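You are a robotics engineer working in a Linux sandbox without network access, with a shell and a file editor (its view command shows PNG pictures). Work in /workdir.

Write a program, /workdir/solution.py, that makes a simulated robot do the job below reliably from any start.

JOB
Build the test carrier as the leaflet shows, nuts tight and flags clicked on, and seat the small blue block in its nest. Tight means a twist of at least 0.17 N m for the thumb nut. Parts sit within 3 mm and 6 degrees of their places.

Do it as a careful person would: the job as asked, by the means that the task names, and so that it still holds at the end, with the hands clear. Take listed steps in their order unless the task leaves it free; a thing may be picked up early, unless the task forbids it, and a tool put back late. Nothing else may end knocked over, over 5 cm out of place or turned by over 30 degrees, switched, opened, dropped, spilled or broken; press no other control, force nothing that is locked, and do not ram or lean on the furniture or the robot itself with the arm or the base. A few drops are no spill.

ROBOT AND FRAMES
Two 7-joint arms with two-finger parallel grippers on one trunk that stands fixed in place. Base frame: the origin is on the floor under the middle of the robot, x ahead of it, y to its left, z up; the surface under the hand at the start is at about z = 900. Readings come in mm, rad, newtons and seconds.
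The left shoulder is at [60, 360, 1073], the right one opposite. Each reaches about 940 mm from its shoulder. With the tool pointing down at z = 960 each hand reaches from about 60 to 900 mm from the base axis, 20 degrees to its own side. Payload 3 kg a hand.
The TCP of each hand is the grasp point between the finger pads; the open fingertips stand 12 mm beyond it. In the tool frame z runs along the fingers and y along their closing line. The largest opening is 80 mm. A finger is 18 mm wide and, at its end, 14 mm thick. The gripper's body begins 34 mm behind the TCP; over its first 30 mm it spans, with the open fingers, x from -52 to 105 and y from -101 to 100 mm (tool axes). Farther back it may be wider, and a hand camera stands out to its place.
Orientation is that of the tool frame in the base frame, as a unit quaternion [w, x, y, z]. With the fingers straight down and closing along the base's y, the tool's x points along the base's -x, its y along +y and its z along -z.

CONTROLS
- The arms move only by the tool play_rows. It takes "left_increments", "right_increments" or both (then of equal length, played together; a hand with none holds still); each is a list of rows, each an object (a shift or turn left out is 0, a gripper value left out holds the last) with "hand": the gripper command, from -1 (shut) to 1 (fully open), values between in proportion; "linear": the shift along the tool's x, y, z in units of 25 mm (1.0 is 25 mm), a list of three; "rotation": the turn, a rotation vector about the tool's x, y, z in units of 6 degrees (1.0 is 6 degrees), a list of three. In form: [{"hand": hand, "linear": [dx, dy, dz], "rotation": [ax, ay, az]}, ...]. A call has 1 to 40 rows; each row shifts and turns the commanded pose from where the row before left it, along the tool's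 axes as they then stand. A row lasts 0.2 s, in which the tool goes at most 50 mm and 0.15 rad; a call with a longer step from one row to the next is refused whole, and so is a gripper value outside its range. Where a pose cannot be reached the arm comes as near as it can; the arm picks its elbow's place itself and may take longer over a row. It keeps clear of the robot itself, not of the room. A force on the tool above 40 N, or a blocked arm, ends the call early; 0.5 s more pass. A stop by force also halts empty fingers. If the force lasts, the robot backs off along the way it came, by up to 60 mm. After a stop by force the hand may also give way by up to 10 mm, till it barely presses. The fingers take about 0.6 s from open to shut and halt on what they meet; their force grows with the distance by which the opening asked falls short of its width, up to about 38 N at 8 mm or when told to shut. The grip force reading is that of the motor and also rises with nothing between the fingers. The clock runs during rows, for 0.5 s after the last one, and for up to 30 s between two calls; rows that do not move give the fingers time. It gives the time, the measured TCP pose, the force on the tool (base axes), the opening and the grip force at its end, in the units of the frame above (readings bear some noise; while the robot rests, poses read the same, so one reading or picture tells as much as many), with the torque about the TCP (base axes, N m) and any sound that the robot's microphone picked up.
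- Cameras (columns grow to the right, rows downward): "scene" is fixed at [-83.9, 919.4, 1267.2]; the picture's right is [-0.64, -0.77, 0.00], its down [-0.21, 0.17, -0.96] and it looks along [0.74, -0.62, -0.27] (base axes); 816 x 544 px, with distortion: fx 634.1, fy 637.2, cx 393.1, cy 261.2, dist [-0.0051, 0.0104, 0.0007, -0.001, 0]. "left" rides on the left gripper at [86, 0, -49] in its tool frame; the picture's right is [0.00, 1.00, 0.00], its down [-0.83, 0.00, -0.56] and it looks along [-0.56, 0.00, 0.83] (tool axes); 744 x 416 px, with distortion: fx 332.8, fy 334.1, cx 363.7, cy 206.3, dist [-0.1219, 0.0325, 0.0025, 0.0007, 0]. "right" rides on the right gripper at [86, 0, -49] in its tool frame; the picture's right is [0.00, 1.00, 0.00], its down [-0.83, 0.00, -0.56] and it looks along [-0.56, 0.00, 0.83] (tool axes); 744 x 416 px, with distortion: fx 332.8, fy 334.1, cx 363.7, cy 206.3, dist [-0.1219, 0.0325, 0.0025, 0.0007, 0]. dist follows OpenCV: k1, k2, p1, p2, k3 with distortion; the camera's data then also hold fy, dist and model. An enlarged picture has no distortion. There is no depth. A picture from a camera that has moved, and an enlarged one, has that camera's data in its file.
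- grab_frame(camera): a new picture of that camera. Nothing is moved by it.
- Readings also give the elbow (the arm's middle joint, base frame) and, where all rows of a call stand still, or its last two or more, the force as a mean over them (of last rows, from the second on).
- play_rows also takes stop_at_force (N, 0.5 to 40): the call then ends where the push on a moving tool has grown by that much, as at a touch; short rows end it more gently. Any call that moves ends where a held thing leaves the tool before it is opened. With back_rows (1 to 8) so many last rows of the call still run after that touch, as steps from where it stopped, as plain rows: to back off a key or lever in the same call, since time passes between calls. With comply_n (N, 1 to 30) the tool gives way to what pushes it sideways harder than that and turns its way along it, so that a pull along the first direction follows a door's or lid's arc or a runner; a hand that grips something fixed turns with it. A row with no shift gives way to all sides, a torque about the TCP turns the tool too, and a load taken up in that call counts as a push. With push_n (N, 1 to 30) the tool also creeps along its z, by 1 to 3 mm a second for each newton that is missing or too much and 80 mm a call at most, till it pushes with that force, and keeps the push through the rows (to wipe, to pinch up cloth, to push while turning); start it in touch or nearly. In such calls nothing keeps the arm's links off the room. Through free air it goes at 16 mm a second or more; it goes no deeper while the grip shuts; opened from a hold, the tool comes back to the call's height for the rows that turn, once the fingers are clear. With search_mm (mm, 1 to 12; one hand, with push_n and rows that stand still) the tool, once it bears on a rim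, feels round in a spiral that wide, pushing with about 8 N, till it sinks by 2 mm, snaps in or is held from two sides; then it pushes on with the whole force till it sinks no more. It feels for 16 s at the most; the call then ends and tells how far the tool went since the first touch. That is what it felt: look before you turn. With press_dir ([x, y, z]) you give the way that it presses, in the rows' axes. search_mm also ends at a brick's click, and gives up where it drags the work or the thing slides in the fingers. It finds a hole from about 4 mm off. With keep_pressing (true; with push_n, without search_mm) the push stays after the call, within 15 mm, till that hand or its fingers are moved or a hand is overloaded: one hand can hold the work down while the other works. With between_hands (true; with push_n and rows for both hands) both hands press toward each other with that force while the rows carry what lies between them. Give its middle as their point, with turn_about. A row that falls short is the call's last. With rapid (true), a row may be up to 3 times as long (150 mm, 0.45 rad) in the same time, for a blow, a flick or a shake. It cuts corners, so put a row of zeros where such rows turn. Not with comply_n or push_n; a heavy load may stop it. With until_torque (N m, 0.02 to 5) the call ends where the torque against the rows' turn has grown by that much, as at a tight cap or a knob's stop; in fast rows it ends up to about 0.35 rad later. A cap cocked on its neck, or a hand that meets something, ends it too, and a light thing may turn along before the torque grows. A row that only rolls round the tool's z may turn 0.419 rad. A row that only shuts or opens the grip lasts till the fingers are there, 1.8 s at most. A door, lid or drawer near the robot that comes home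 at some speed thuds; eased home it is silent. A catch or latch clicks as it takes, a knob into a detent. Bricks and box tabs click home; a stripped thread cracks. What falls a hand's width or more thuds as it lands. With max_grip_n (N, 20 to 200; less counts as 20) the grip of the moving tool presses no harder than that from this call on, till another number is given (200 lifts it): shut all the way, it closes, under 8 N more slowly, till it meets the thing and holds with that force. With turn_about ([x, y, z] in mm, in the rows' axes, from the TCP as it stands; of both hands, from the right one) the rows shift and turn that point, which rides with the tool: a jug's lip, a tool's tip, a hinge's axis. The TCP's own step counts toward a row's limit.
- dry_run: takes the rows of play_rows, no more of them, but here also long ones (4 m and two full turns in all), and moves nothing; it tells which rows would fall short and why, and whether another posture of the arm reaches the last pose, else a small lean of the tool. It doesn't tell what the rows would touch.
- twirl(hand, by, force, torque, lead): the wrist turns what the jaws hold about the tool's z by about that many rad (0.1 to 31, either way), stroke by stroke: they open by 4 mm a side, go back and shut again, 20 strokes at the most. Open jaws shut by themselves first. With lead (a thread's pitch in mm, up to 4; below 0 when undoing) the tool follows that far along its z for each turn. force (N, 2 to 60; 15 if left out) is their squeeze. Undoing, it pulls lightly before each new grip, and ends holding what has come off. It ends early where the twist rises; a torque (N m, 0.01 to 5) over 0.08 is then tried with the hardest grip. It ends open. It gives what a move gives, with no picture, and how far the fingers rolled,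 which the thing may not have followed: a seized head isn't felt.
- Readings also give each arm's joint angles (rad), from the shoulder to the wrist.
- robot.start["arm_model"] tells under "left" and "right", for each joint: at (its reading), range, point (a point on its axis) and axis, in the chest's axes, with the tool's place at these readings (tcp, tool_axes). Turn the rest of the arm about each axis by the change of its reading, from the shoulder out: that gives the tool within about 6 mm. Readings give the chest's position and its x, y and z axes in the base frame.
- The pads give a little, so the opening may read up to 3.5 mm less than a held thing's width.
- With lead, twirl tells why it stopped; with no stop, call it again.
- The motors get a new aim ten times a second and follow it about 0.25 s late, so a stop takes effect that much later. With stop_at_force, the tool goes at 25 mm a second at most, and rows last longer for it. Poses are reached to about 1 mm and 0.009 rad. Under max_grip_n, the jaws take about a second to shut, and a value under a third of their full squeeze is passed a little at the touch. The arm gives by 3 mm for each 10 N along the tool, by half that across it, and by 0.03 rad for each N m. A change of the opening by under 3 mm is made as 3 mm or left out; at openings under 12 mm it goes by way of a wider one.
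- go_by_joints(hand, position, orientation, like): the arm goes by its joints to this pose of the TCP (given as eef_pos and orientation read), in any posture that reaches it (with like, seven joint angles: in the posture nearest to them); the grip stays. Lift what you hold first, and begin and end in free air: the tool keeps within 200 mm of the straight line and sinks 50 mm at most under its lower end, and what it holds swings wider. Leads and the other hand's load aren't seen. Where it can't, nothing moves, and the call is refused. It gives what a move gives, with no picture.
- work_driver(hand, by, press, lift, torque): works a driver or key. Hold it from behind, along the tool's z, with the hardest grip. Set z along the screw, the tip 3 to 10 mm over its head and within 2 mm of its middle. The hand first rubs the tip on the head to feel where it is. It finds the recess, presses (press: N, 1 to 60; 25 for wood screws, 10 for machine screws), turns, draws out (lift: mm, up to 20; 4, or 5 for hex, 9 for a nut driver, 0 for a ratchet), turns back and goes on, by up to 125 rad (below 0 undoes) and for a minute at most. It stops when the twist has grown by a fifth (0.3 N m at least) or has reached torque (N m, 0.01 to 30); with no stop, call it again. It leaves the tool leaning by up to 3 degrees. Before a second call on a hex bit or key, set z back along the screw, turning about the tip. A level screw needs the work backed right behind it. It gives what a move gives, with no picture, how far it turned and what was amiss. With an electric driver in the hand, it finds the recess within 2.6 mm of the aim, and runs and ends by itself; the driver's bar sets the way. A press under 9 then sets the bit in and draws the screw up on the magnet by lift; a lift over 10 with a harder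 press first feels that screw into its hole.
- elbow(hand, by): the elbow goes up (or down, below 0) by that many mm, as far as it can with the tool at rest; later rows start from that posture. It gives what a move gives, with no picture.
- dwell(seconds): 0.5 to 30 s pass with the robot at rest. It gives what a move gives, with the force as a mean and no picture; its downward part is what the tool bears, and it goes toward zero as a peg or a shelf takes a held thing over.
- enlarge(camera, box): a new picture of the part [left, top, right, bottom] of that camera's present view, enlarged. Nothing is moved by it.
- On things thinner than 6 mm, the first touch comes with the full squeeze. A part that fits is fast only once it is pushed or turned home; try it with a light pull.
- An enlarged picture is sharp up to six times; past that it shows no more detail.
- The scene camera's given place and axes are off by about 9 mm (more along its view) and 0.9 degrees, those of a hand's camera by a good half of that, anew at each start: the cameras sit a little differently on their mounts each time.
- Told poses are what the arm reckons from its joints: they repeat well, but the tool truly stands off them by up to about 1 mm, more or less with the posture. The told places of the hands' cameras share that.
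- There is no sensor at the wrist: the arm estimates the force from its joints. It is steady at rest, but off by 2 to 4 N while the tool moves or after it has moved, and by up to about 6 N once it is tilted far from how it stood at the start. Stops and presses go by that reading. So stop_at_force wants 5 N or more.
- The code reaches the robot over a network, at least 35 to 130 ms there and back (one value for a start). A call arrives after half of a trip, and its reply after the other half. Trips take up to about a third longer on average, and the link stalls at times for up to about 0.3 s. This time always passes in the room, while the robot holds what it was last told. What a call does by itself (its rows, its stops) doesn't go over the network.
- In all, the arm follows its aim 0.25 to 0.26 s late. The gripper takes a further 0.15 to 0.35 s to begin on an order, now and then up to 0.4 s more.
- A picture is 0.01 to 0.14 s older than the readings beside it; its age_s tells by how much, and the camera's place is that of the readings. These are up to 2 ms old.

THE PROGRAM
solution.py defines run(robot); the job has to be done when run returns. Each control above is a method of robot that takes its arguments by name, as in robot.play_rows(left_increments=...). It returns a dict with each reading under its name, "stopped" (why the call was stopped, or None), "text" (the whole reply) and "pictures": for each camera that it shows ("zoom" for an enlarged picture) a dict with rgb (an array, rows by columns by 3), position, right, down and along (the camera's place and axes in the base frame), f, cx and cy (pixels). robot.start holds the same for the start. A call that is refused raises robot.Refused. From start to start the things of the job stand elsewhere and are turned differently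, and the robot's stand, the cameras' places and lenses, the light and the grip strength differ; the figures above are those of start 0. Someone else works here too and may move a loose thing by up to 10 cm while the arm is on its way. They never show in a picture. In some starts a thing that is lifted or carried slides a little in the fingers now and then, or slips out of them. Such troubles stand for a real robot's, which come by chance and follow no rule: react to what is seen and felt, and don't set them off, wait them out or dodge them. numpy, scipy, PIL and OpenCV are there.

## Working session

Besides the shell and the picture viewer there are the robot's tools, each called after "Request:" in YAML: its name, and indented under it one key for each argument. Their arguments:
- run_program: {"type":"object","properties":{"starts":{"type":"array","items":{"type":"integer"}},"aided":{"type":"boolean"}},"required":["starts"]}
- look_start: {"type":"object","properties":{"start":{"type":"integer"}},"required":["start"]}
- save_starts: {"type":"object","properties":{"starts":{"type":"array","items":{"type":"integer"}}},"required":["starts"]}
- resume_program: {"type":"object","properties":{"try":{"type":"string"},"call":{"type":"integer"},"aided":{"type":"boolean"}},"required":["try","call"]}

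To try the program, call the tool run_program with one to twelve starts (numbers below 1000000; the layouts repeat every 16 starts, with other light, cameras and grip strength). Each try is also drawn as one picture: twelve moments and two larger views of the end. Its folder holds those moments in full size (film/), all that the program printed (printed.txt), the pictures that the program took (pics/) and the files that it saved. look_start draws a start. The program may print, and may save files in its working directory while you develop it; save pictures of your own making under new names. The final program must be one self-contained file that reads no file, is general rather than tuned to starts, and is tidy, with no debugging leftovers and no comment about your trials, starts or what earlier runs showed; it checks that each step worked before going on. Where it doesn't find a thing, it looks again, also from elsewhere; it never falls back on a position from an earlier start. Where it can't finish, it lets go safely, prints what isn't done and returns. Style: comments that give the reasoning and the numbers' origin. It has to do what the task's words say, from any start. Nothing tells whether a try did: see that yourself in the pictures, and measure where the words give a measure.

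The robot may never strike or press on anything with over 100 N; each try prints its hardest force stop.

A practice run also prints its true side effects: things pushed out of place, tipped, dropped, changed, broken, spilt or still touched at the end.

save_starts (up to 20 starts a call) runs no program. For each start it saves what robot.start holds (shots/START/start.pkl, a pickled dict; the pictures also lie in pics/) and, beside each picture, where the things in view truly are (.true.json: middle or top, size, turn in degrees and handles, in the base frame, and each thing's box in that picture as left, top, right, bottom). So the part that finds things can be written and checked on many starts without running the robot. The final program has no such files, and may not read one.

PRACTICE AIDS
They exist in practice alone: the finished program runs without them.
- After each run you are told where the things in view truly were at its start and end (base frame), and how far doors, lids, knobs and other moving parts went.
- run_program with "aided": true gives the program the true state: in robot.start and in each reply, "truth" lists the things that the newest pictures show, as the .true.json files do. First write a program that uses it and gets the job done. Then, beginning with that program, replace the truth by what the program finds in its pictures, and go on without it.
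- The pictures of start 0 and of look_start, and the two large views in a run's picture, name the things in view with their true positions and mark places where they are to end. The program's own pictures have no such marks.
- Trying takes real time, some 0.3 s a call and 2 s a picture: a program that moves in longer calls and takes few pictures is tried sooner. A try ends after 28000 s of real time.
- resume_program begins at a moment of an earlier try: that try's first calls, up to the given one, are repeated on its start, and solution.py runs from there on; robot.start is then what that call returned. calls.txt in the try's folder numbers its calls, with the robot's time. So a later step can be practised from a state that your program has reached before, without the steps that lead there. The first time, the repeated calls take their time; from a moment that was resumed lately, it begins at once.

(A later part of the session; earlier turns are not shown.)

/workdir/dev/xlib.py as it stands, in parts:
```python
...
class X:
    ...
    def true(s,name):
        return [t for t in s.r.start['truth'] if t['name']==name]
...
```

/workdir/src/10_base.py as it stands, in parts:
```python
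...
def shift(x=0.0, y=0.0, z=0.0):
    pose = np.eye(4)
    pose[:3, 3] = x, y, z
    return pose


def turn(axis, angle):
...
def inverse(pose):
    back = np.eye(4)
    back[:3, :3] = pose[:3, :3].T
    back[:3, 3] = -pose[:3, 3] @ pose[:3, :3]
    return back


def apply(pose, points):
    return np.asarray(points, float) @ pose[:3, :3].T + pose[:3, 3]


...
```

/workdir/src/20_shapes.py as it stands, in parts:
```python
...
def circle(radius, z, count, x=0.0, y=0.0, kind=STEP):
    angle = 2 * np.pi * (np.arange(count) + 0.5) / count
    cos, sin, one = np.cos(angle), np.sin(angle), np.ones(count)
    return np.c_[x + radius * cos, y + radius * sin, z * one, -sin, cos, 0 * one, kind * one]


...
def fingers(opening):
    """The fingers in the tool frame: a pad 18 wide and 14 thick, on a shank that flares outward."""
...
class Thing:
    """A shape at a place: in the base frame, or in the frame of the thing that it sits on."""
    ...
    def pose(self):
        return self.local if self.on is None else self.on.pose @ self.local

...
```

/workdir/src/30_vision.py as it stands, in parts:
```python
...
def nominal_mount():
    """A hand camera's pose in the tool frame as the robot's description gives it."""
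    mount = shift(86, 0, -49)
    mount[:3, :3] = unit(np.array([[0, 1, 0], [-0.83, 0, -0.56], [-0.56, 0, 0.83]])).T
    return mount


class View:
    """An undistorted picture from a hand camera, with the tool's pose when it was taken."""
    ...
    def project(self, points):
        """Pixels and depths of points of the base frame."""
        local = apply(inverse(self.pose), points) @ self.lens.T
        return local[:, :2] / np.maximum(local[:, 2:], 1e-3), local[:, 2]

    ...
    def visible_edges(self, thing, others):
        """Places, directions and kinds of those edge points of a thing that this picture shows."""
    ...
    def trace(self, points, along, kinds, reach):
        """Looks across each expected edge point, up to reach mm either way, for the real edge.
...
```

Request:
run_program:
  starts: [0,5,6,7,8,9,10,11,12,13,14,15]

```text
start 0: the program ran to its end; ended at 9 s after 15 calls; force stops 0; side effects: none; picture: runs/012_start0/film.png
truly, at the start (base frame, mm): belt jig middle [684.0, 220.0, 935.0], turned -76.0 degrees; belt bracket middle [575.0, 375.0, 915.0], turned -2.0 degrees; carrier puck middle [658.0, 63.0, 912.0], turned -174.0 degrees; spacer middle [551.0, 23.0, 908.0], turned -44.0 degrees; washer middle [535.0, 169.0, 914.0], turned -91.0 degrees; spacer middle [553.0, 226.0, 908.0], turned 94.0 degrees; washer middle [533.0, 115.0, 914.0], turned -91.0 degrees; small block middle [942.0, 119.0, 922.0], turned -138.0 degrees; thumb nut middle [557.0, -66.0, 913.0], turned -30.0 degrees; sensor flag middle [649.0, -32.0, 913.0], turned 125.0 degrees; thumb nut middle [654.0, -153.0, 913.0], turned 57.0 degrees; sensor flag middle [702.0, -47.0, 913.0], turned -103.0 degrees; parts rest middle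 [575.0, 375.0, 906.0], turned -2.0 degrees; plastic cup middle [800.0, 370.0, 938.0], turned -90.0 degrees; parts rest middle [534.0, 142.0, 906.0], turned -1.0 degrees; plastic cup middle [810.0, 250.0, 938.0], turned -90.0 degrees
truly, at the end (base frame, mm): belt jig middle [684.0, 220.0, 935.0], turned -76.0 degrees; belt bracket middle [575.0, 375.0, 915.0], turned -2.0 degrees; carrier puck middle [658.0, 63.0, 912.0], turned -174.0 degrees; spacer middle [551.0, 23.0, 908.0], turned -44.0 degrees; washer middle [535.0, 169.0, 914.0], turned -91.0 degrees; spacer middle [553.0, 226.0, 908.0], turned 94.0 degrees; washer middle [533.0, 115.0, 914.0], turned -91.0 degrees; small block middle [942.0, 119.0, 922.0], turned -138.0 degrees; thumb nut middle [557.0, -66.0, 913.0], turned -30.0 degrees; sensor flag middle [649.0, -32.0, 913.0], turned 125.0 degrees; thumb nut middle [654.0, -153.0, 913.0], turned 57.0 degrees; sensor flag middle [702.0, -47.0, 913.0], turned -103.0 degrees; parts rest middle [575.0, 375.0, 906.0], turned -2.0 degrees; plastic cup middle [810.0, 250.0, 938.0], turned -90.0 degrees; parts rest middle [534.0, 142.0, 906.0], turned -1.0 degrees; plastic cup middle [800.0, 370.0, 938.0], turned -90.0 degrees
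1.2 None [array([ 0.2, -0.1, -0.1]), array([0., 0., 0.])]
2.9 None [array([ 0.3,  0. , -0.3]), array([0.1, 0.1, 0.1])]
4.8 None [array([ 0. ,  0.1, -0.1]), array([ 0.1, -0.8,  0.4])]
6.7 None [array([0.3, 0.2, 0.1]), array([ 0.5, -0.2, -0.3])]
8.7 None [array([ 0. ,  0.6, -0.3]), array([-0.2,  0.3, -0.1])]

start 5: the program ran to its end; ended at 9 s after 15 calls; force stops 0; side effects: none; picture: runs/012_start5/film.png
truly, at the start (base frame, mm): belt jig middle [571.0, 53.0, 935.0], turned -96.0 degrees; belt bracket middle [630.0, 209.0, 915.0], turned 2.0 degrees; carrier puck middle [615.0, -105.0, 912.0], turned -90.0 degrees; spacer middle [531.0, 191.0, 908.0], turned -48.0 degrees; washer middle [465.0, 28.0, 914.0], turned -92.0 degrees; spacer middle [665.0, 134.0, 908.0], turned 9.0 degrees; washer middle [464.0, -26.0, 914.0], turned -92.0 degrees; small block middle [749.0, -37.0, 922.0], turned 94.0 degrees; thumb nut middle [641.0, -265.0, 913.0], turned -103.0 degrees; sensor flag middle [461.0, 176.0, 913.0], turned 83.0 degrees; thumb nut middle [476.0, -85.0, 913.0], turned -38.0 degrees; sensor flag middle [575.0, -259.0, 913.0], turned 49.0 degrees; carrier leaflet middle [571.0, 476.0, 1033.0], turned -83.0 degrees; parts rest middle [630.0, 209.0, 906.0], turned 2.0 degrees; spirit measure middle [760.0, 330.0, 944.0], turned -90.0 degrees; plastic cup middle [750.0, 220.0, 938.0], turned -90.0 degrees
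truly, at the end (base frame, mm): belt jig middle [571.0, 53.0, 935.0], turned -96.0 degrees; belt bracket middle [630.0, 209.0, 915.0], turned 2.0 degrees; carrier puck middle [615.0, -105.0, 912.0], turned -90.0 degrees; spacer middle [531.0, 191.0, 908.0], turned -48.0 degrees; washer middle [465.0, 28.0, 914.0], turned -92.0 degrees; spacer middle [665.0, 134.0, 908.0], turned 9.0 degrees; washer middle [464.0, -26.0, 914.0], turned -92.0 degrees; small block middle [749.0, -37.0, 922.0], turned 94.0 degrees; thumb nut middle [641.0, -265.0, 913.0], turned -103.0 degrees; sensor flag middle [461.0, 176.0, 913.0], turned 83.0 degrees; thumb nut middle [476.0, -85.0, 913.0], turned -38.0 degrees; sensor flag middle [575.0, -259.0, 913.0], turned 49.0 degrees; plastic cup middle [750.0, 220.0, 938.0], turned -90.0 degrees; carrier leaflet middle [571.0, 476.0, 1033.0], turned -83.0 degrees; parts rest middle [630.0, 209.0, 906.0], turned 2.0 degrees; spirit measure middle [760.0, 330.0, 944.0], turned -90.0 degrees
1.4 None [array([-0.4,  0.1,  0.3]), array([-0.3, -0.3, -0.1])]
2.9 None [array([-0.2, -0.1, -0.1]), array([-0.1, -0.1,  0.2])]
4.8 None [array([0. , 0.3, 0.1]), array([-0.5, -0.1, -0.5])]
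6.7 None [array([0. , 0.6, 0.4]), array([-0.1,  0.7,  0.2])]
8.6 None [array([-0.3,  0.8,  0. ]), array([ 0.2, -0.3,  0. ])]

start 6: the program ran to its end; ended at 9 s after 15 calls; force stops 0; side effects: none; picture: runs/012_start6/film.png
truly, at the start (base frame, mm): belt jig middle [594.0, 76.0, 935.0], turned -105.0 degrees; belt bracket middle [568.0, 214.0, 915.0], turned 0.0 degrees; carrier puck middle [586.0, -89.0, 912.0], turned -172.0 degrees; spacer middle [770.0, 27.0, 908.0], turned -23.0 degrees; washer middle [472.0, 62.0, 914.0], turned -100.0 degrees; spacer middle [492.0, -147.0, 908.0], turned 49.0 degrees; washer middle [462.0, 9.0, 914.0], turned -100.0 degrees; small block middle [808.0, -48.0, 922.0], turned -18.0 degrees; thumb nut middle [719.0, -72.0, 913.0], turned -36.0 degrees; sensor flag middle [463.0, -39.0, 913.0], turned -26.0 degrees; thumb nut middle [555.0, -247.0, 913.0], turned -99.0 degrees; sensor flag middle [671.0, -169.0, 913.0], turned -12.0 degrees; parts rest middle [568.0, 214.0, 906.0], turned 0.0 degrees; plastic cup middle [750.0, 220.0, 938.0], turned -90.0 degrees; carrier leaflet middle [577.0, 464.0, 1033.0], turned -88.0 degrees; spirit measure middle [760.0, 330.0, 944.0], turned -90.0 degrees
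truly, at the end (base frame, mm): belt jig middle [594.0, 76.0, 935.0], turned -105.0 degrees; belt bracket middle [568.0, 214.0, 915.0], turned 0.0 degrees; carrier puck middle [586.0, -89.0, 912.0], turned -172.0 degrees; spacer middle [770.0, 27.0, 908.0], turned -23.0 degrees; washer middle [472.0, 62.0, 914.0], turned -100.0 degrees; spacer middle [492.0, -147.0, 908.0], turned 49.0 degrees; washer middle [462.0, 9.0, 914.0], turned -100.0 degrees; small block middle [808.0, -48.0, 922.0], turned -18.0 degrees; thumb nut middle [719.0, -72.0, 913.0], turned -36.0 degrees; sensor flag middle [463.0, -39.0, 913.0], turned -26.0 degrees; thumb nut middle [555.0, -247.0, 913.0], turned -99.0 degrees; sensor flag middle [671.0, -169.0, 913.0], turned -12.0 degrees; carrier leaflet middle [577.0, 464.0, 1033.0], turned -88.0 degrees; plastic cup middle [750.0, 220.0, 938.0], turned -90.0 degrees; spirit measure middle [760.0, 330.0, 944.0], turned -90.0 degrees; parts rest middle [568.0, 214.0, 906.0], turned 0.0 degrees
1.1 None [array([-0.5,  0.4, -0.2]), array([-0.1,  0.2,  0.2])]
2.9 None [array([-0.3,  0.2, -0.7]), array([0.4, 0.2, 0. ])]
4.8 None [array([-0.5, -0.4, -0.7]), array([-0.2,  0. ,  0.3])]
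6.6 None [array([-0.2, -0.2, -0.8]), array([0.3, 0.2, 0.1])]
8.5 None [array([-0.5, -0.4, -0.3]), array([-0.4,  0.5, -0.2])]

start 7: the program ran to its end; ended at 9 s after 15 calls; force stops 0; side effects: none; picture: runs/012_start7/film.png
truly, at the start (base frame, mm): belt jig middle [611.0, 164.0, 935.0], turned 170.0 degrees; belt bracket middle [605.0, 261.0, 915.0], turned -6.0 degrees; carrier puck middle [657.0, -97.0, 912.0], turned 68.0 degrees; spacer middle [546.0, -68.0, 908.0], turned 31.0 degrees; washer middle [482.0, 194.0, 914.0], turned -103.0 degrees; spacer middle [495.0, 85.0, 908.0], turned -135.0 degrees; washer middle [470.0, 142.0, 914.0], turned -103.0 degrees; small block middle [660.0, 57.0, 922.0], turned -111.0 degrees; thumb nut middle [646.0, -254.0, 913.0], turned 148.0 degrees; sensor flag middle [557.0, 25.0, 913.0], turned -21.0 degrees; thumb nut middle [532.0, -212.0, 913.0], turned 3.0 degrees; sensor flag middle [470.0, -219.0, 913.0], turned -80.0 degrees; carrier leaflet middle [570.0, 537.0, 1033.0], turned -83.0 degrees; parts rest middle [605.0, 261.0, 906.0], turned -6.0 degrees; parts rest middle [476.0, 168.0, 906.0], turned -13.0 degrees; plastic cup middle [750.0, 270.0, 938.0], turned -90.0 degrees
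truly, at the end (base frame, mm): belt jig middle [611.0, 164.0, 935.0], turned 170.0 degrees; belt bracket middle [605.0, 261.0, 915.0], turned -6.0 degrees; carrier puck middle [657.0, -97.0, 912.0], turned 68.0 degrees; spacer middle [546.0, -68.0, 908.0], turned 31.0 degrees; washer middle [482.0, 194.0, 914.0], turned -103.0 degrees; spacer middle [495.0, 85.0, 908.0], turned -135.0 degrees; washer middle [470.0, 142.0, 914.0], turned -103.0 degrees; small block middle [660.0, 57.0, 922.0], turned -111.0 degrees; thumb nut middle [646.0, -254.0, 913.0], turned 148.0 degrees; sensor flag middle [557.0, 25.0, 913.0], turned -21.0 degrees; thumb nut middle [532.0, -212.0, 913.0], turned 3.0 degrees; sensor flag middle [470.0, -219.0, 913.0], turned -80.0 degrees; plastic cup middle [750.0, 270.0, 938.0], turned -90.0 degrees; parts rest middle [605.0, 261.0, 906.0], turned -6.0 degrees; spirit measure middle [760.0, 380.0, 944.0], turned -90.0 degrees; plastic cup middle [760.0, 150.0, 938.0], turned -90.0 degrees
1.2 None [array([-0.1, -0.3, -0.5]), array([-0.2,  0. ,  0.1])]
2.8 None [array([-0.3,  1. , -0.1]), array([-0.4,  0.1, -0.6])]
4.8 None [array([-0.3, -0.4,  0. ]), array([ 0.2,  0. , -0.3])]
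6.7 None [array([-0.2,  0.4,  0.1]), array([-0.2, -0.1, -0.3])]
8.6 None [array([ 0. , -0.1,  0.5]), array([-0.6,  0.2, -0.3])]

start 8: the program ran to its end; ended at 10 s after 15 calls; force stops 0; side effects: none; picture: runs/012_start8/film.png
truly, at the start (base frame, mm): belt jig middle [618.0, 201.0, 935.0], turned -84.0 degrees; belt bracket middle [684.0, 345.0, 915.0], turned -28.0 degrees; carrier puck middle [665.0, 45.0, 912.0], turned -90.0 degrees; spacer middle [593.0, 365.0, 908.0], turned -102.0 degrees; washer middle [512.0, 280.0, 914.0], turned -75.0 degrees; spacer middle [522.0, 112.0, 908.0], turned -139.0 degrees; washer middle [526.0, 228.0, 914.0], turned -75.0 degrees; small block middle [727.0, 186.0, 922.0], turned -4.0 degrees; thumb nut middle [796.0, 130.0, 913.0], turned -113.0 degrees; sensor flag middle [539.0, 68.0, 913.0], turned 152.0 degrees; thumb nut middle [710.0, 245.0, 913.0], turned -112.0 degrees; sensor flag middle [676.0, -158.0, 913.0], turned -72.0 degrees; parts rest middle [519.0, 254.0, 906.0], turned 15.0 degrees; carrier leaflet middle [615.0, 643.0, 1033.0], turned -84.0 degrees; parts rest middle [684.0, 345.0, 906.0], turned -28.0 degrees; plastic cup middle [810.0, 250.0, 938.0], turned -90.0 degrees
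truly, at the end (base frame, mm): belt jig middle [618.0, 201.0, 935.0], turned -84.0 degrees; belt bracket middle [684.0, 345.0, 915.0], turned -28.0 degrees; carrier puck middle [665.0, 45.0, 912.0], turned -90.0 degrees; spacer middle [593.0, 365.0, 908.0], turned -102.0 degrees; washer middle [512.0, 280.0, 914.0], turned -75.0 degrees; spacer middle [522.0, 112.0, 908.0], turned -139.0 degrees; washer middle [526.0, 228.0, 914.0], turned -75.0 degrees; small block middle [727.0, 186.0, 922.0], turned -4.0 degrees; thumb nut middle [796.0, 130.0, 913.0], turned -113.0 degrees; sensor flag middle [539.0, 68.0, 913.0], turned 152.0 degrees; thumb nut middle [710.0, 245.0, 913.0], turned -112.0 degrees; sensor flag middle [676.0, -158.0, 913.0], turned -72.0 degrees; parts rest middle [519.0, 254.0, 906.0], turned 15.0 degrees; parts rest middle [684.0, 345.0, 906.0], turned -28.0 degrees; plastic cup middle [810.0, 250.0, 938.0], turned -90.0 degrees; plastic cup middle [800.0, 370.0, 938.0], turned -90.0 degrees
1.4 None [array([-0.8,  0.4, -0.1]), array([-0.3, -0.2, -0.2])]
3.2 None [array([-0.2, -0.3,  0.2]), array([-0.2, -0.3, -0.2])]
5.2 None [array([ 0. , -0.5,  0.1]), array([-0.4,  0.3,  0.3])]
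7.3 None [array([-0.8,  0.1, -0.3]), array([-0.2,  0. , -0.1])]
9.3 None [array([-0.5,  0. , -0.6]), array([ 0. ,  0.3, -0.1])]

start 9: the program ran to its end; ended at 10 s after 15 calls; force stops 0; side effects: none; picture: runs/012_start9/film.png
truly, at the start (base frame, mm): belt jig middle [475.0, 48.0, 935.0], turned 87.0 degrees; belt bracket middle [526.0, 176.0, 915.0], turned -9.0 degrees; carrier puck middle [450.0, -112.0, 912.0], turned 1.0 degrees; spacer middle [618.0, -235.0, 908.0], turned -54.0 degrees; washer middle [368.0, 125.0, 914.0], turned -84.0 degrees; spacer middle [529.0, -222.0, 908.0], turned 70.0 degrees; washer middle [373.0, 72.0, 914.0], turned -84.0 degrees; small block middle [744.0, -105.0, 922.0], turned -88.0 degrees; thumb nut middle [526.0, -307.0, 913.0], turned -75.0 degrees; sensor flag middle [595.0, -28.0, 913.0], turned 24.0 degrees; thumb nut middle [394.0, -193.0, 913.0], turned -99.0 degrees; sensor flag middle [581.0, -178.0, 913.0], turned 133.0 degrees; spirit measure middle [660.0, 280.0, 944.0], turned -90.0 degrees; plastic cup middle [650.0, 170.0, 938.0], turned -90.0 degrees; parts rest middle [526.0, 176.0, 906.0], turned -9.0 degrees; carrier leaflet middle [477.0, 461.0, 1033.0], turned -84.0 degrees
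truly, at the end (base frame, mm): belt jig middle [475.0, 48.0, 935.0], turned 87.0 degrees; belt bracket middle [526.0, 176.0, 915.0], turned -9.0 degrees; carrier puck middle [450.0, -112.0, 912.0], turned 1.0 degrees; spacer middle [618.0, -235.0, 908.0], turned -54.0 degrees; washer middle [368.0, 125.0, 914.0], turned -84.0 degrees; spacer middle [529.0, -222.0, 908.0], turned 70.0 degrees; washer middle [373.0, 72.0, 914.0], turned -84.0 degrees; small block middle [744.0, -105.0, 922.0], turned -88.0 degrees; thumb nut middle [526.0, -307.0, 913.0], turned -75.0 degrees; sensor flag middle [595.0, -28.0, 913.0], turned 24.0 degrees; thumb nut middle [394.0, -193.0, 913.0], turned -99.0 degrees; sensor flag middle [581.0, -178.0, 913.0], turned 133.0 degrees; spirit measure middle [660.0, 280.0, 944.0], turned -90.0 degrees; lid middle [910.0, 290.0, 1159.0], turned -80.0 degrees; sugar syrup pump middle [872.0, 150.0, 1115.0], slid to -0.0 (shut 0.0, open 13.0); plastic cup middle [650.0, 170.0, 938.0], turned -90.0 degrees
truly, parts that move: sugar syrup pump slides from 0 (shut) to 13 (open) mm: -0 at the start, -0 to -0 on the way, -0 at the end
1.4 None [array([0., 0., 0.]), array([-0.1,  0. , -0.3])]
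3.4 None [array([ 0.1,  0.2, -0.3]), array([-0.5,  0.2,  0.3])]
5.7 None [array([-0.1,  0. ,  0. ]), array([-0.3, -0.4, -0.1])]
7.7 None [array([-0.1,  0.2,  0.1]), array([ 0.2,  0. , -0.6])]
9.8 None [array([-0.4,  0.8,  0. ]), array([ 0. ,  0. , -0.6])]

start 10: the program ran to its end; ended at 9 s after 15 calls; force stops 0; side effects: none; picture: runs/012_start10/film.png
truly, at the start (base frame, mm): belt jig middle [672.0, 73.0, 935.0], turned 86.0 degrees; belt bracket middle [560.0, 248.0, 915.0], turned -27.0 degrees; carrier puck middle [574.0, -92.0, 912.0], turned 78.0 degrees; spacer middle [730.0, 183.0, 908.0], turned 86.0 degrees; washer middle [562.0, 168.0, 914.0], turned -93.0 degrees; spacer middle [845.0, 72.0, 908.0], turned 154.0 degrees; washer middle [559.0, 114.0, 914.0], turned -93.0 degrees; small block middle [769.0, 38.0, 922.0], turned -11.0 degrees; thumb nut middle [642.0, -204.0, 913.0], turned 8.0 degrees; sensor flag middle [720.0, -37.0, 913.0], turned -110.0 degrees; thumb nut middle [672.0, -48.0, 913.0], turned -14.0 degrees; sensor flag middle [552.0, 56.0, 913.0], turned -61.0 degrees; parts rest middle [560.0, 248.0, 906.0], turned -27.0 degrees; carrier leaflet middle [629.0, 528.0, 1033.0], turned -90.0 degrees; parts rest middle [560.0, 141.0, 906.0], turned -3.0 degrees; plastic cup middle [800.0, 270.0, 938.0], turned -90.0 degrees
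truly, at the end (base frame, mm): belt jig middle [672.0, 73.0, 935.0], turned 86.0 degrees; belt bracket middle [560.0, 248.0, 915.0], turned -27.0 degrees; carrier puck middle [574.0, -92.0, 912.0], turned 78.0 degrees; spacer middle [730.0, 183.0, 908.0], turned 86.0 degrees; washer middle [562.0, 168.0, 914.0], turned -93.0 degrees; spacer middle [845.0, 72.0, 908.0], turned 154.0 degrees; washer middle [559.0, 114.0, 914.0], turned -93.0 degrees; small block middle [769.0, 38.0, 922.0], turned -11.0 degrees; thumb nut middle [642.0, -204.0, 913.0], turned 8.0 degrees; sensor flag middle [720.0, -37.0, 913.0], turned -110.0 degrees; thumb nut middle [672.0, -48.0, 913.0], turned -14.0 degrees; sensor flag middle [552.0, 56.0, 913.0], turned -61.0 degrees; parts rest middle [560.0, 248.0, 906.0], turned -27.0 degrees; plastic cup middle [800.0, 270.0, 938.0], turned -90.0 degrees; parts rest middle [560.0, 141.0, 906.0], turned -3.0 degrees; carrier leaflet middle [629.0, 528.0, 1033.0], turned -90.0 degrees
1.4 None [array([-0.2,  0.2, -0.5]), array([ 0. ,  0.1, -0.1])]
3.1 None [array([-0.4,  0.5, -0.3]), array([-0.6,  0.3, -0.2])]
5.0 None [array([-0.2, -0.2, -0.1]), array([ 0. ,  0. , -0.6])]
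6.9 None [array([-0.7,  0.5, -0.1]), array([ 0.1, -0.1, -0.1])]
8.8 None [array([-0.2,  1. , -0.2]), array([-0.5,  0.7, -0.6])]

start 11: the program ran to its end; ended at 10 s after 15 calls; force stops 0; side effects: none; picture: runs/012_start11/film.png
truly, at the start (base frame, mm): belt jig middle [531.0, 176.0, 935.0], turned -91.0 degrees; belt bracket middle [579.0, 306.0, 915.0], turned -30.0 degrees; carrier puck middle [705.0, 51.0, 912.0], turned -64.0 degrees; spacer middle [425.0, 27.0, 908.0], turned 140.0 degrees; washer middle [433.0, 142.0, 914.0], turned -88.0 degrees; spacer middle [569.0, 3.0, 908.0], turned 10.0 degrees; washer middle [435.0, 88.0, 914.0], turned -88.0 degrees; small block middle [485.0, 4.0, 922.0], turned -96.0 degrees; thumb nut middle [702.0, -143.0, 913.0], turned -99.0 degrees; sensor flag middle [621.0, 146.0, 913.0], turned 51.0 degrees; thumb nut middle [604.0, -103.0, 913.0], turned 71.0 degrees; sensor flag middle [435.0, -113.0, 913.0], turned -54.0 degrees; carrier leaflet middle [524.0, 604.0, 1033.0], turned -84.0 degrees; parts rest middle [579.0, 306.0, 906.0], turned -30.0 degrees; parts rest middle [434.0, 115.0, 906.0], turned 2.0 degrees; plastic cup middle [700.0, 320.0, 938.0], turned -90.0 degrees
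truly, at the end (base frame, mm): belt jig middle [531.0, 176.0, 935.0], turned -91.0 degrees; belt bracket middle [579.0, 306.0, 915.0], turned -30.0 degrees; carrier puck middle [705.0, 51.0, 912.0], turned -64.0 degrees; spacer middle [425.0, 27.0, 908.0], turned 140.0 degrees; washer middle [433.0, 142.0, 914.0], turned -88.0 degrees; spacer middle [569.0, 3.0, 908.0], turned 10.0 degrees; washer middle [435.0, 88.0, 914.0], turned -88.0 degrees; small block middle [485.0, 4.0, 922.0], turned -96.0 degrees; thumb nut middle [702.0, -143.0, 913.0], turned -99.0 degrees; sensor flag middle [621.0, 146.0, 913.0], turned 51.0 degrees; thumb nut middle [604.0, -103.0, 913.0], turned 71.0 degrees; sensor flag middle [435.0, -113.0, 913.0], turned -54.0 degrees; plastic cup middle [700.0, 320.0, 938.0], turned -90.0 degrees; plastic cup middle [710.0, 200.0, 938.0], turned -90.0 degrees; parts rest middle [579.0, 306.0, 906.0], turned -30.0 degrees; sugar syrup pump middle [922.0, 300.0, 1115.0], slid to -0.0 (shut 0.0, open 13.0)
truly, parts that move: sugar syrup pump slides from 0 (shut) to 13 (open) mm: -0 at the start, -0 to -0 on the way, -0 at the end
1.4 None [array([-0.5,  0.1,  0. ]), array([0.1, 0.3, 0.5])]
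3.2 None [array([-0.6, -0.1, -0.1]), array([-0.3,  0.2, -0.1])]
5.4 None [array([ 0.3,  0.1, -0.2]), array([0.1, 0.1, 0.1])]
7.5 None [array([-0.2,  0.1, -0.7]), array([0.4, 0.3, 0.2])]
9.5 None [array([-0.4,  0.5, -0.6]), array([0.2, 0.4, 0.2])]

start 12: the program ran to its end; ended at 10 s after 15 calls; force stops 0; side effects: none; picture: runs/012_start12/film.png
truly, at the start (base frame, mm): belt jig middle [576.0, 80.0, 935.0], turned -93.0 degrees; belt bracket middle [545.0, 222.0, 915.0], turned -29.0 degrees; carrier puck middle [748.0, -36.0, 912.0], turned -15.0 degrees; spacer middle [663.0, 121.0, 908.0], turned 82.0 degrees; washer middle [481.0, 150.0, 914.0], turned -89.0 degrees; spacer middle [464.0, -34.0, 908.0], turned -176.0 degrees; washer middle [482.0, 96.0, 914.0], turned -89.0 degrees; small block middle [573.0, -164.0, 922.0], turned -74.0 degrees; thumb nut middle [685.0, -255.0, 913.0], turned -179.0 degrees; sensor flag middle [602.0, -105.0, 913.0], turned 118.0 degrees; thumb nut middle [820.0, -207.0, 913.0], turned 21.0 degrees; sensor flag middle [623.0, -39.0, 913.0], turned 67.0 degrees; parts rest middle [545.0, 222.0, 906.0], turned -29.0 degrees; parts rest middle [482.0, 123.0, 906.0], turned 1.0 degrees; plastic cup middle [750.0, 220.0, 938.0], turned -90.0 degrees; carrier leaflet middle [586.0, 516.0, 1033.0], turned -87.0 degrees
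truly, at the end (base frame, mm): belt jig middle [576.0, 80.0, 935.0], turned -93.0 degrees; belt bracket middle [545.0, 222.0, 915.0], turned -29.0 degrees; carrier puck middle [748.0, -36.0, 912.0], turned -15.0 degrees; spacer middle [663.0, 121.0, 908.0], turned 82.0 degrees; washer middle [481.0, 150.0, 914.0], turned -89.0 degrees; spacer middle [464.0, -34.0, 908.0], turned -176.0 degrees; washer middle [482.0, 96.0, 914.0], turned -89.0 degrees; small block middle [573.0, -164.0, 922.0], turned -74.0 degrees; thumb nut middle [685.0, -255.0, 913.0], turned -179.0 degrees; sensor flag middle [602.0, -105.0, 913.0], turned 118.0 degrees; thumb nut middle [820.0, -207.0, 913.0], turned 21.0 degrees; sensor flag middle [623.0, -39.0, 913.0], turned 67.0 degrees; plastic cup middle [750.0, 220.0, 938.0], turned -90.0 degrees; spirit measure middle [760.0, 330.0, 944.0], turned -90.0 degrees; parts rest middle [545.0, 222.0, 906.0], turned -29.0 degrees; carrier leaflet middle [586.0, 516.0, 1033.0], turned -87.0 degrees
1.4 None [array([-0.4,  0.6,  0.3]), array([-0.5, -0.1, -0.1])]
3.6 None [array([-0.2,  0.6,  0. ]), array([-0.4,  0.2, -0.1])]
5.6 None [array([-0.1,  0.5,  0. ]), array([-0.1,  0.4,  0.3])]
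7.6 None [array([-0.1,  0.4,  0.2]), array([0.2, 0.3, 0. ])]
9.6 None [array([ 0.4,  0.6, -0.2]), array([-0.1,  1. , -0.3])]

start 13: the program ran to its end; ended at 11 s after 15 calls; force stops 0; side effects: none; picture: runs/012_start13/film.png
truly, at the start (base frame, mm): belt jig middle [551.0, 84.0, 935.0], turned 12.0 degrees; belt bracket middle [492.0, 197.0, 915.0], turned -14.0 degrees; carrier puck middle [506.0, -190.0, 912.0], turned 101.0 degrees; spacer middle [505.0, -37.0, 908.0], turned -165.0 degrees; washer middle [423.0, 76.0, 914.0], turned -103.0 degrees; spacer middle [709.0, -13.0, 908.0], turned 4.0 degrees; washer middle [412.0, 23.0, 914.0], turned -103.0 degrees; small block middle [802.0, 50.0, 922.0], turned 18.0 degrees; thumb nut middle [775.0, -248.0, 913.0], turned -105.0 degrees; sensor flag middle [763.0, -57.0, 913.0], turned -167.0 degrees; thumb nut middle [631.0, -128.0, 913.0], turned 0.0 degrees; sensor flag middle [408.0, -151.0, 913.0], turned -37.0 degrees; parts rest middle [492.0, 197.0, 906.0], turned -14.0 degrees; plastic cup middle [700.0, 220.0, 938.0], turned -90.0 degrees; plastic cup middle [710.0, 100.0, 938.0], turned -90.0 degrees; parts rest middle [418.0, 49.0, 906.0], turned -13.0 degrees
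truly, at the end (base frame, mm): belt jig middle [551.0, 84.0, 935.0], turned 12.0 degrees; belt bracket middle [492.0, 197.0, 915.0], turned -14.0 degrees; carrier puck middle [506.0, -190.0, 912.0], turned 101.0 degrees; spacer middle [505.0, -37.0, 908.0], turned -165.0 degrees; washer middle [423.0, 76.0, 914.0], turned -103.0 degrees; spacer middle [709.0, -13.0, 908.0], turned 4.0 degrees; washer middle [412.0, 23.0, 914.0], turned -103.0 degrees; small block middle [802.0, 50.0, 922.0], turned 18.0 degrees; thumb nut middle [775.0, -248.0, 913.0], turned -105.0 degrees; sensor flag middle [763.0, -57.0, 913.0], turned -167.0 degrees; thumb nut middle [631.0, -128.0, 913.0], turned 0.0 degrees; sensor flag middle [408.0, -151.0, 913.0], turned -37.0 degrees; plastic cup middle [700.0, 220.0, 938.0], turned -90.0 degrees; spirit measure middle [710.0, 330.0, 944.0], turned -90.0 degrees; sugar syrup pump middle [922.0, 200.0, 1115.0], slid to -0.0 (shut 0.0, open 13.0); carrier leaflet middle [539.0, 502.0, 1033.0], turned -87.0 degrees
truly, parts that move: sugar syrup pump slides from 0 (shut) to 13 (open) mm: -0 at the start, -0 to -0 on the way, -0 at the end
1.6 None [array([-0.2, -0.2,  0.3]), array([-0.3, -0.1, -0.5])]
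3.6 None [array([0.3, 0.1, 0.2]), array([-0.2, -0.1,  0. ])]
5.8 None [array([ 0.2, -0.8,  0.2]), array([ 0.3, -0.3, -0.2])]
7.9 None [array([-0.2, -0.2,  0. ]), array([-0.5,  0.3,  0.3])]
10.0 None [array([-0.1, -0.1,  0. ]), array([0. , 0. , 0.1])]

start 14: the program ran to its end; ended at 11 s after 15 calls; force stops 0; side effects: none; picture: runs/012_start14/film.png
truly, at the start (base frame, mm): belt jig middle [474.0, 139.0, 935.0], turned -100.0 degrees; belt bracket middle [416.0, 275.0, 915.0], turned -10.0 degrees; carrier puck middle [781.0, -11.0, 912.0], turned -72.0 degrees; spacer middle [399.0, 24.0, 908.0], turned 41.0 degrees; washer middle [366.0, 131.0, 914.0], turned -90.0 degrees; spacer middle [429.0, -34.0, 908.0], turned -37.0 degrees; washer middle [366.0, 77.0, 914.0], turned -90.0 degrees; small block middle [592.0, 107.0, 922.0], turned 100.0 degrees; thumb nut middle [406.0, -103.0, 913.0], turned 178.0 degrees; sensor flag middle [682.0, 86.0, 913.0], turned -46.0 degrees; thumb nut middle [516.0, -151.0, 913.0], turned 64.0 degrees; sensor flag middle [511.0, -217.0, 913.0], turned 43.0 degrees; carrier leaflet middle [467.0, 558.0, 1033.0], turned -84.0 degrees; spirit measure middle [660.0, 430.0, 944.0], turned -90.0 degrees; plastic cup middle [650.0, 320.0, 938.0], turned -90.0 degrees; parts rest middle [416.0, 275.0, 906.0], turned -10.0 degrees
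truly, at the end (base frame, mm): belt jig middle [474.0, 139.0, 935.0], turned -100.0 degrees; belt bracket middle [416.0, 275.0, 915.0], turned -10.0 degrees; carrier puck middle [781.0, -11.0, 912.0], turned -72.0 degrees; spacer middle [399.0, 24.0, 908.0], turned 41.0 degrees; washer middle [366.0, 131.0, 914.0], turned -90.0 degrees; spacer middle [429.0, -34.0, 908.0], turned -37.0 degrees; washer middle [366.0, 77.0, 914.0], turned -90.0 degrees; small block middle [592.0, 107.0, 922.0], turned 100.0 degrees; thumb nut middle [406.0, -103.0, 913.0], turned 178.0 degrees; sensor flag middle [682.0, 86.0, 913.0], turned -46.0 degrees; thumb nut middle [516.0, -151.0, 913.0], turned 64.0 degrees; sensor flag middle [511.0, -217.0, 913.0], turned 43.0 degrees; sugar syrup pump middle [872.0, 300.0, 1115.0], slid to -0.0 (shut 0.0, open 13.0); plastic cup middle [650.0, 320.0, 938.0], turned -90.0 degrees; plastic cup middle [660.0, 200.0, 938.0], turned -90.0 degrees; lid middle [910.0, 440.0, 1159.0], turned -80.0 degrees
truly, parts that move: sugar syrup pump slides from 0 (shut) to 13 (open) mm: -0 at the start, -0 to -0 on the way, -0 at the end
1.4 None [array([-0.4,  0.4,  0.4]), array([-0.4,  0.1, -0.5])]
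3.4 None [array([-0.4,  0.3,  0.1]), array([-0.1, -0.4,  0.2])]
5.5 None [array([-0.5,  0.5,  0.3]), array([-0.5, -0.4, -0.5])]
7.8 None [array([ 0. ,  0.3, -0.2]), array([ 0.3,  0.2, -0.2])]
10.0 None [array([ 0.1, -0.3,  0.5]), array([-0.2, -0.2,  0.2])]

start 15: the program ran to its end; ended at 10 s after 15 calls; force stops 0; side effects: none; picture: runs/012_start15/film.png
truly, at the start (base frame, mm): belt jig middle [623.0, 32.0, 935.0], turned -100.0 degrees; belt bracket middle [561.0, 160.0, 915.0], turned -14.0 degrees; carrier puck middle [706.0, -183.0, 912.0], turned -153.0 degrees; spacer middle [867.0, -71.0, 908.0], turned -64.0 degrees; washer middle [527.0, 31.0, 914.0], turned -106.0 degrees; spacer middle [547.0, -78.0, 908.0], turned -4.0 degrees; washer middle [513.0, -21.0, 914.0], turned -106.0 degrees; small block middle [769.0, -61.0, 922.0], turned 68.0 degrees; thumb nut middle [501.0, -179.0, 913.0], turned -165.0 degrees; sensor flag middle [732.0, 87.0, 913.0], turned 70.0 degrees; thumb nut middle [572.0, -144.0, 913.0], turned 106.0 degrees; sensor flag middle [605.0, -309.0, 913.0], turned 57.0 degrees; carrier leaflet middle [624.0, 427.0, 1033.0], turned -87.0 degrees; parts rest middle [561.0, 160.0, 906.0], turned -14.0 degrees; plastic cup middle [800.0, 170.0, 938.0], turned -90.0 degrees; spirit measure middle [810.0, 280.0, 944.0], turned -90.0 degrees
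truly, at the end (base frame, mm): belt jig middle [623.0, 32.0, 935.0], turned -100.0 degrees; belt bracket middle [561.0, 160.0, 915.0], turned -14.0 degrees; carrier puck middle [706.0, -183.0, 912.0], turned -153.0 degrees; spacer middle [867.0, -71.0, 908.0], turned -64.0 degrees; washer middle [527.0, 31.0, 914.0], turned -106.0 degrees; spacer middle [547.0, -78.0, 908.0], turned -4.0 degrees; washer middle [513.0, -21.0, 914.0], turned -106.0 degrees; small block middle [769.0, -61.0, 922.0], turned 68.0 degrees; thumb nut middle [501.0, -179.0, 913.0], turned -165.0 degrees; sensor flag middle [732.0, 87.0, 913.0], turned 70.0 degrees; thumb nut middle [572.0, -144.0, 913.0], turned 106.0 degrees; sensor flag middle [605.0, -309.0, 913.0], turned 57.0 degrees; carrier leaflet middle [624.0, 427.0, 1033.0], turned -87.0 degrees; parts rest middle [561.0, 160.0, 906.0], turned -14.0 degrees; parts rest middle [520.0, 5.0, 906.0], turned -16.0 degrees; spirit measure middle [810.0, 280.0, 944.0], turned -90.0 degrees
1.2 None [array([-0.4,  0.2, -0.3]), array([-0.1,  0.1,  0.3])]
3.2 None [array([ 0. ,  0.5, -0.3]), array([-0.2, -0.3,  0. ])]
5.3 None [array([-0.2,  0.6, -0.3]), array([ 0. , -0.2,  0. ])]
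7.4 None [array([0.1, 1. , 0.1]), array([ 0.1, -0.4,  0.1])]
9.6 None [array([0.2, 0.2, 0. ]), array([ 0.1, -0.6, -0.1])]
```

```bash
cd /workdir; ls runs
```

```text
002_start0
003_start0
004_start0
005_start0
006_start0
007_start0
008_start0
010_start0
010_start13
010_start15
010_start8
011_start1
011_start2
011_start3
011_start4
012_start0
012_start10
012_start11
012_start12
012_start13
012_start14
012_start15
012_start5
012_start6
012_start7
012_start8
012_start9
```

```bash
cd /workdir; cat > dev/off.py <<'E'
import sys,glob,pickle,json,time,os
import numpy as np, cv2
np.set_printoptions(precision=2,suppress=True,linewidth=200)
for f in sorted(glob.glob('/workdir/src/*.py')): exec(compile(open(f).read(),f,'exec'))
def qpose(p,q):
    T=shift(*p); T[:3,:3]=Rotation.from_quat([*q[1:],q[0]]).as_matrix(); return T
def pinhole(p):
    if 'dist' not in p: return p
    K=np.array([[p['f'],0,p['cx']],[0,p['fy'],p['cy']],[0,0,1]]); N=K.copy(); N[1,1]=p['f']
    return dict(rgb=cv2.undistort(p['rgb'],K,np.array(p['dist']),None,N),f=p['f'],cx=p['cx'],cy=p['cy'])
def mkview(s,cams):
    h=s['hand']; r=s['read']; p=pinhole(s['pic'])
    v=View(p,qpose(r[h+'_eef_pos'],r[h+'_orientation']),cams[h],r[h+'_width']); v.rgb=p['rgb']; v.tag=s['tag']; v.hand=h
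    return v
def cams(): return {h:Thing(None,nominal_mount()) for h in ('left','right')}
def load(path,c=None):
    c=c or cams(); return [mkview(s,c) for s in pickle.load(open(path,'rb'))],c
def survey(n): return load(glob.glob(f'/workdir/runs/01[12]_start{n}/shots.pkl')[0])
def cal0():
    x=np.load('/workdir/dev/cal0_tool.npy'); a=np.arctan2(.5615,.8275)
    A0=np.array([[0,1,0],[-np.cos(a),0,-np.sin(a)],[-np.sin(a),0,np.cos(a)]])
    T=shift(*(np.array([85.6,0,-48.5])+x[4:7])); T[:3,:3]=(Rotation.from_rotvec(x[7:10]).as_matrix()@A0).T; return T
SH={'belt jig':'JIG','belt bracket':'BRACKET','carrier puck':'PUCK','spacer':'SPACER','washer':'WASHER','small block':'BLOCK','thumb nut':'NUT','sensor flag':'FLAG'}
def truth(n):
    T={}
    for c in ('scene','left','right'):
        for t in json.load(open(f'/workdir/shots/{n%16}/pics/000_{c}.true.json'))['things']: T[(t['name'],tuple(t['centre']))]=t
    out=[]
    for t in T.values():
        if t['name'] in SH:
            s=globals()[SH[t['name']]]; out.append(Thing(s,shift(*t['centre'][:2],COUNTER+(REST if s in(BRACKET,WASHER) else 0))@turn('z',t['yaw'])))
    return out
def draw(v,things,others=(),z=1,gamma=0.7,crop=None):
    im=(255*(v.rgb[...,::-1]/255.)**gamma).astype(np.uint8)
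    im=cv2.resize(im,None,fx=z,fy=z,interpolation=cv2.INTER_CUBIC)
    for t in things:
        P=v.visible_edges(t,others)[0] if t is not v.fingers else apply(t.pose,t.shape.edges[:,:3])
        if len(P):
            for u in v.project(P)[0]: cv2.circle(im,(int((u[0]+.5)*z*16-8),int((u[1]+.5)*z*16-8)),16,(0,255,0),-1,cv2.LINE_AA,4)
    return im
def desc(T):
    return np.r_[T[:3,3],Rotation.from_matrix(T[:3,:3]).as_euler('ZYX',degrees=True)]
def delta(T): return np.r_[T[:3,3],np.degrees(Rotation.from_matrix(T[:3,:3]).as_rotvec())]
def grid(ims,out,cols=2):
    h=max(i.shape[0] for i in ims); w=max(i.shape[1] for i in ims)
    M=np.zeros(((len(ims)+cols-1)//cols*h,cols*w,3),np.uint8)
    for k,i in enumerate(ims): M[k//cols*h:k//cols*h+i.shape[0],k%cols*w:k%cols*w+i.shape[1]]=i
    cv2.imwrite(out,M)
E
cat > dev/t1.py <<'E'
exec(open('/workdir/dev/off.py').read())
V,c=load('runs/004_start0/shots.pkl'); c['left'].local=cal0()
print(delta(inverse(nominal_mount())@cal0()))
V2,_=load('runs/012_start0/shots.pkl',c)
vs=[V2[8],V[35],V[36],V[37]]
for v in vs:
    for k in range(3):
        E=v.fingers.shape.edges; idx=np.r_[0:10] if k==0 else np.r_[10:20] if k==1 else np.r_[20:34]
        o=[]
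        for s in (0,34):
            P=apply(v.tool,E[idx+s,:3]); T=E[idx+s,3:6]@v.tool[:3,:3].T
            n,size,ok=v.trace(P,T,E[idx+s,6],2.0)
            m=((P-v.pose[:3,3])*n).sum(1); nt=n@v.tool[:3,:3]
            o.append((np.round(np.median(m),2),np.round(np.std(m),2),np.round(nt.mean(0),2)))
        print(k,o)
grid([draw(v,[v.fingers]) for v in vs],'pics/f.png')
E
python3 dev/t1.py
```

```text
[-0.34 -5.91 -3.31 -0.21 -0.52  0.55]
0 [(np.float64(-0.67), np.float64(0.0), array([-0.57,  0.  , -0.82])), (np.float64(0.38), np.float64(0.04), array([ 0.57, -0.  ,  0.82]))]
1 [(np.float64(0.25), np.float64(0.06), array([-0.39,  0.  , -0.92])), (np.float64(-0.4), np.float64(0.03), array([0.4 , 0.  , 0.92]))]
2 [(np.float64(-0.44), np.float64(0.02), array([0.51, 0.86, 0.  ])), (np.float64(0.53), np.float64(0.02), array([-0.5 ,  0.86,  0.  ]))]
0 [(np.float64(-0.57), np.float64(0.03), array([-0.57,  0.  , -0.82])), (np.float64(0.38), np.float64(0.04), array([0.57, 0.  , 0.82]))]
1 [(np.float64(0.17), np.float64(0.07), array([-0.39,  0.  , -0.92])), (np.float64(-0.29), np.float64(0.04), array([0.4 , 0.  , 0.92]))]
2 [(np.float64(-0.68), np.float64(0.03), array([0.28, 0.96, 0.  ])), (np.float64(0.61), np.float64(0.0), array([-0.28,  0.96,  0.  ]))]
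0 [(np.float64(-0.56), np.float64(0.03), array([-0.57,  0.  , -0.82])), (np.float64(0.38), np.float64(0.04), array([0.57, 0.  , 0.82]))]
1 [(np.float64(0.23), np.float64(0.05), array([-0.39,  0.  , -0.92])), (np.float64(-0.27), np.float64(0.04), array([0.39, 0.  , 0.92]))]
2 [(np.float64(-0.82), np.float64(0.02), array([ 0.22,  0.98, -0.  ])), (np.float64(0.74), np.float64(0.01), array([-0.21,  0.98,  0.  ]))]
0 [(np.float64(-0.57), np.float64(0.02), array([-0.57,  0.  , -0.82])), (np.float64(0.4), np.float64(0.03), array([0.57, 0.  , 0.82]))]
1 [(np.float64(0.22), np.float64(0.04), array([-0.39,  0.  , -0.92])), (np.float64(-0.25), np.float64(0.04), array([0.39, 0.  , 0.92]))]
2 [(np.float64(0.23), np.float64(0.02), array([0.1 , 0.99, 0.  ])), (np.float64(-0.33), np.float64(0.01), array([-0.09,  1.  , -0.  ]))]
```

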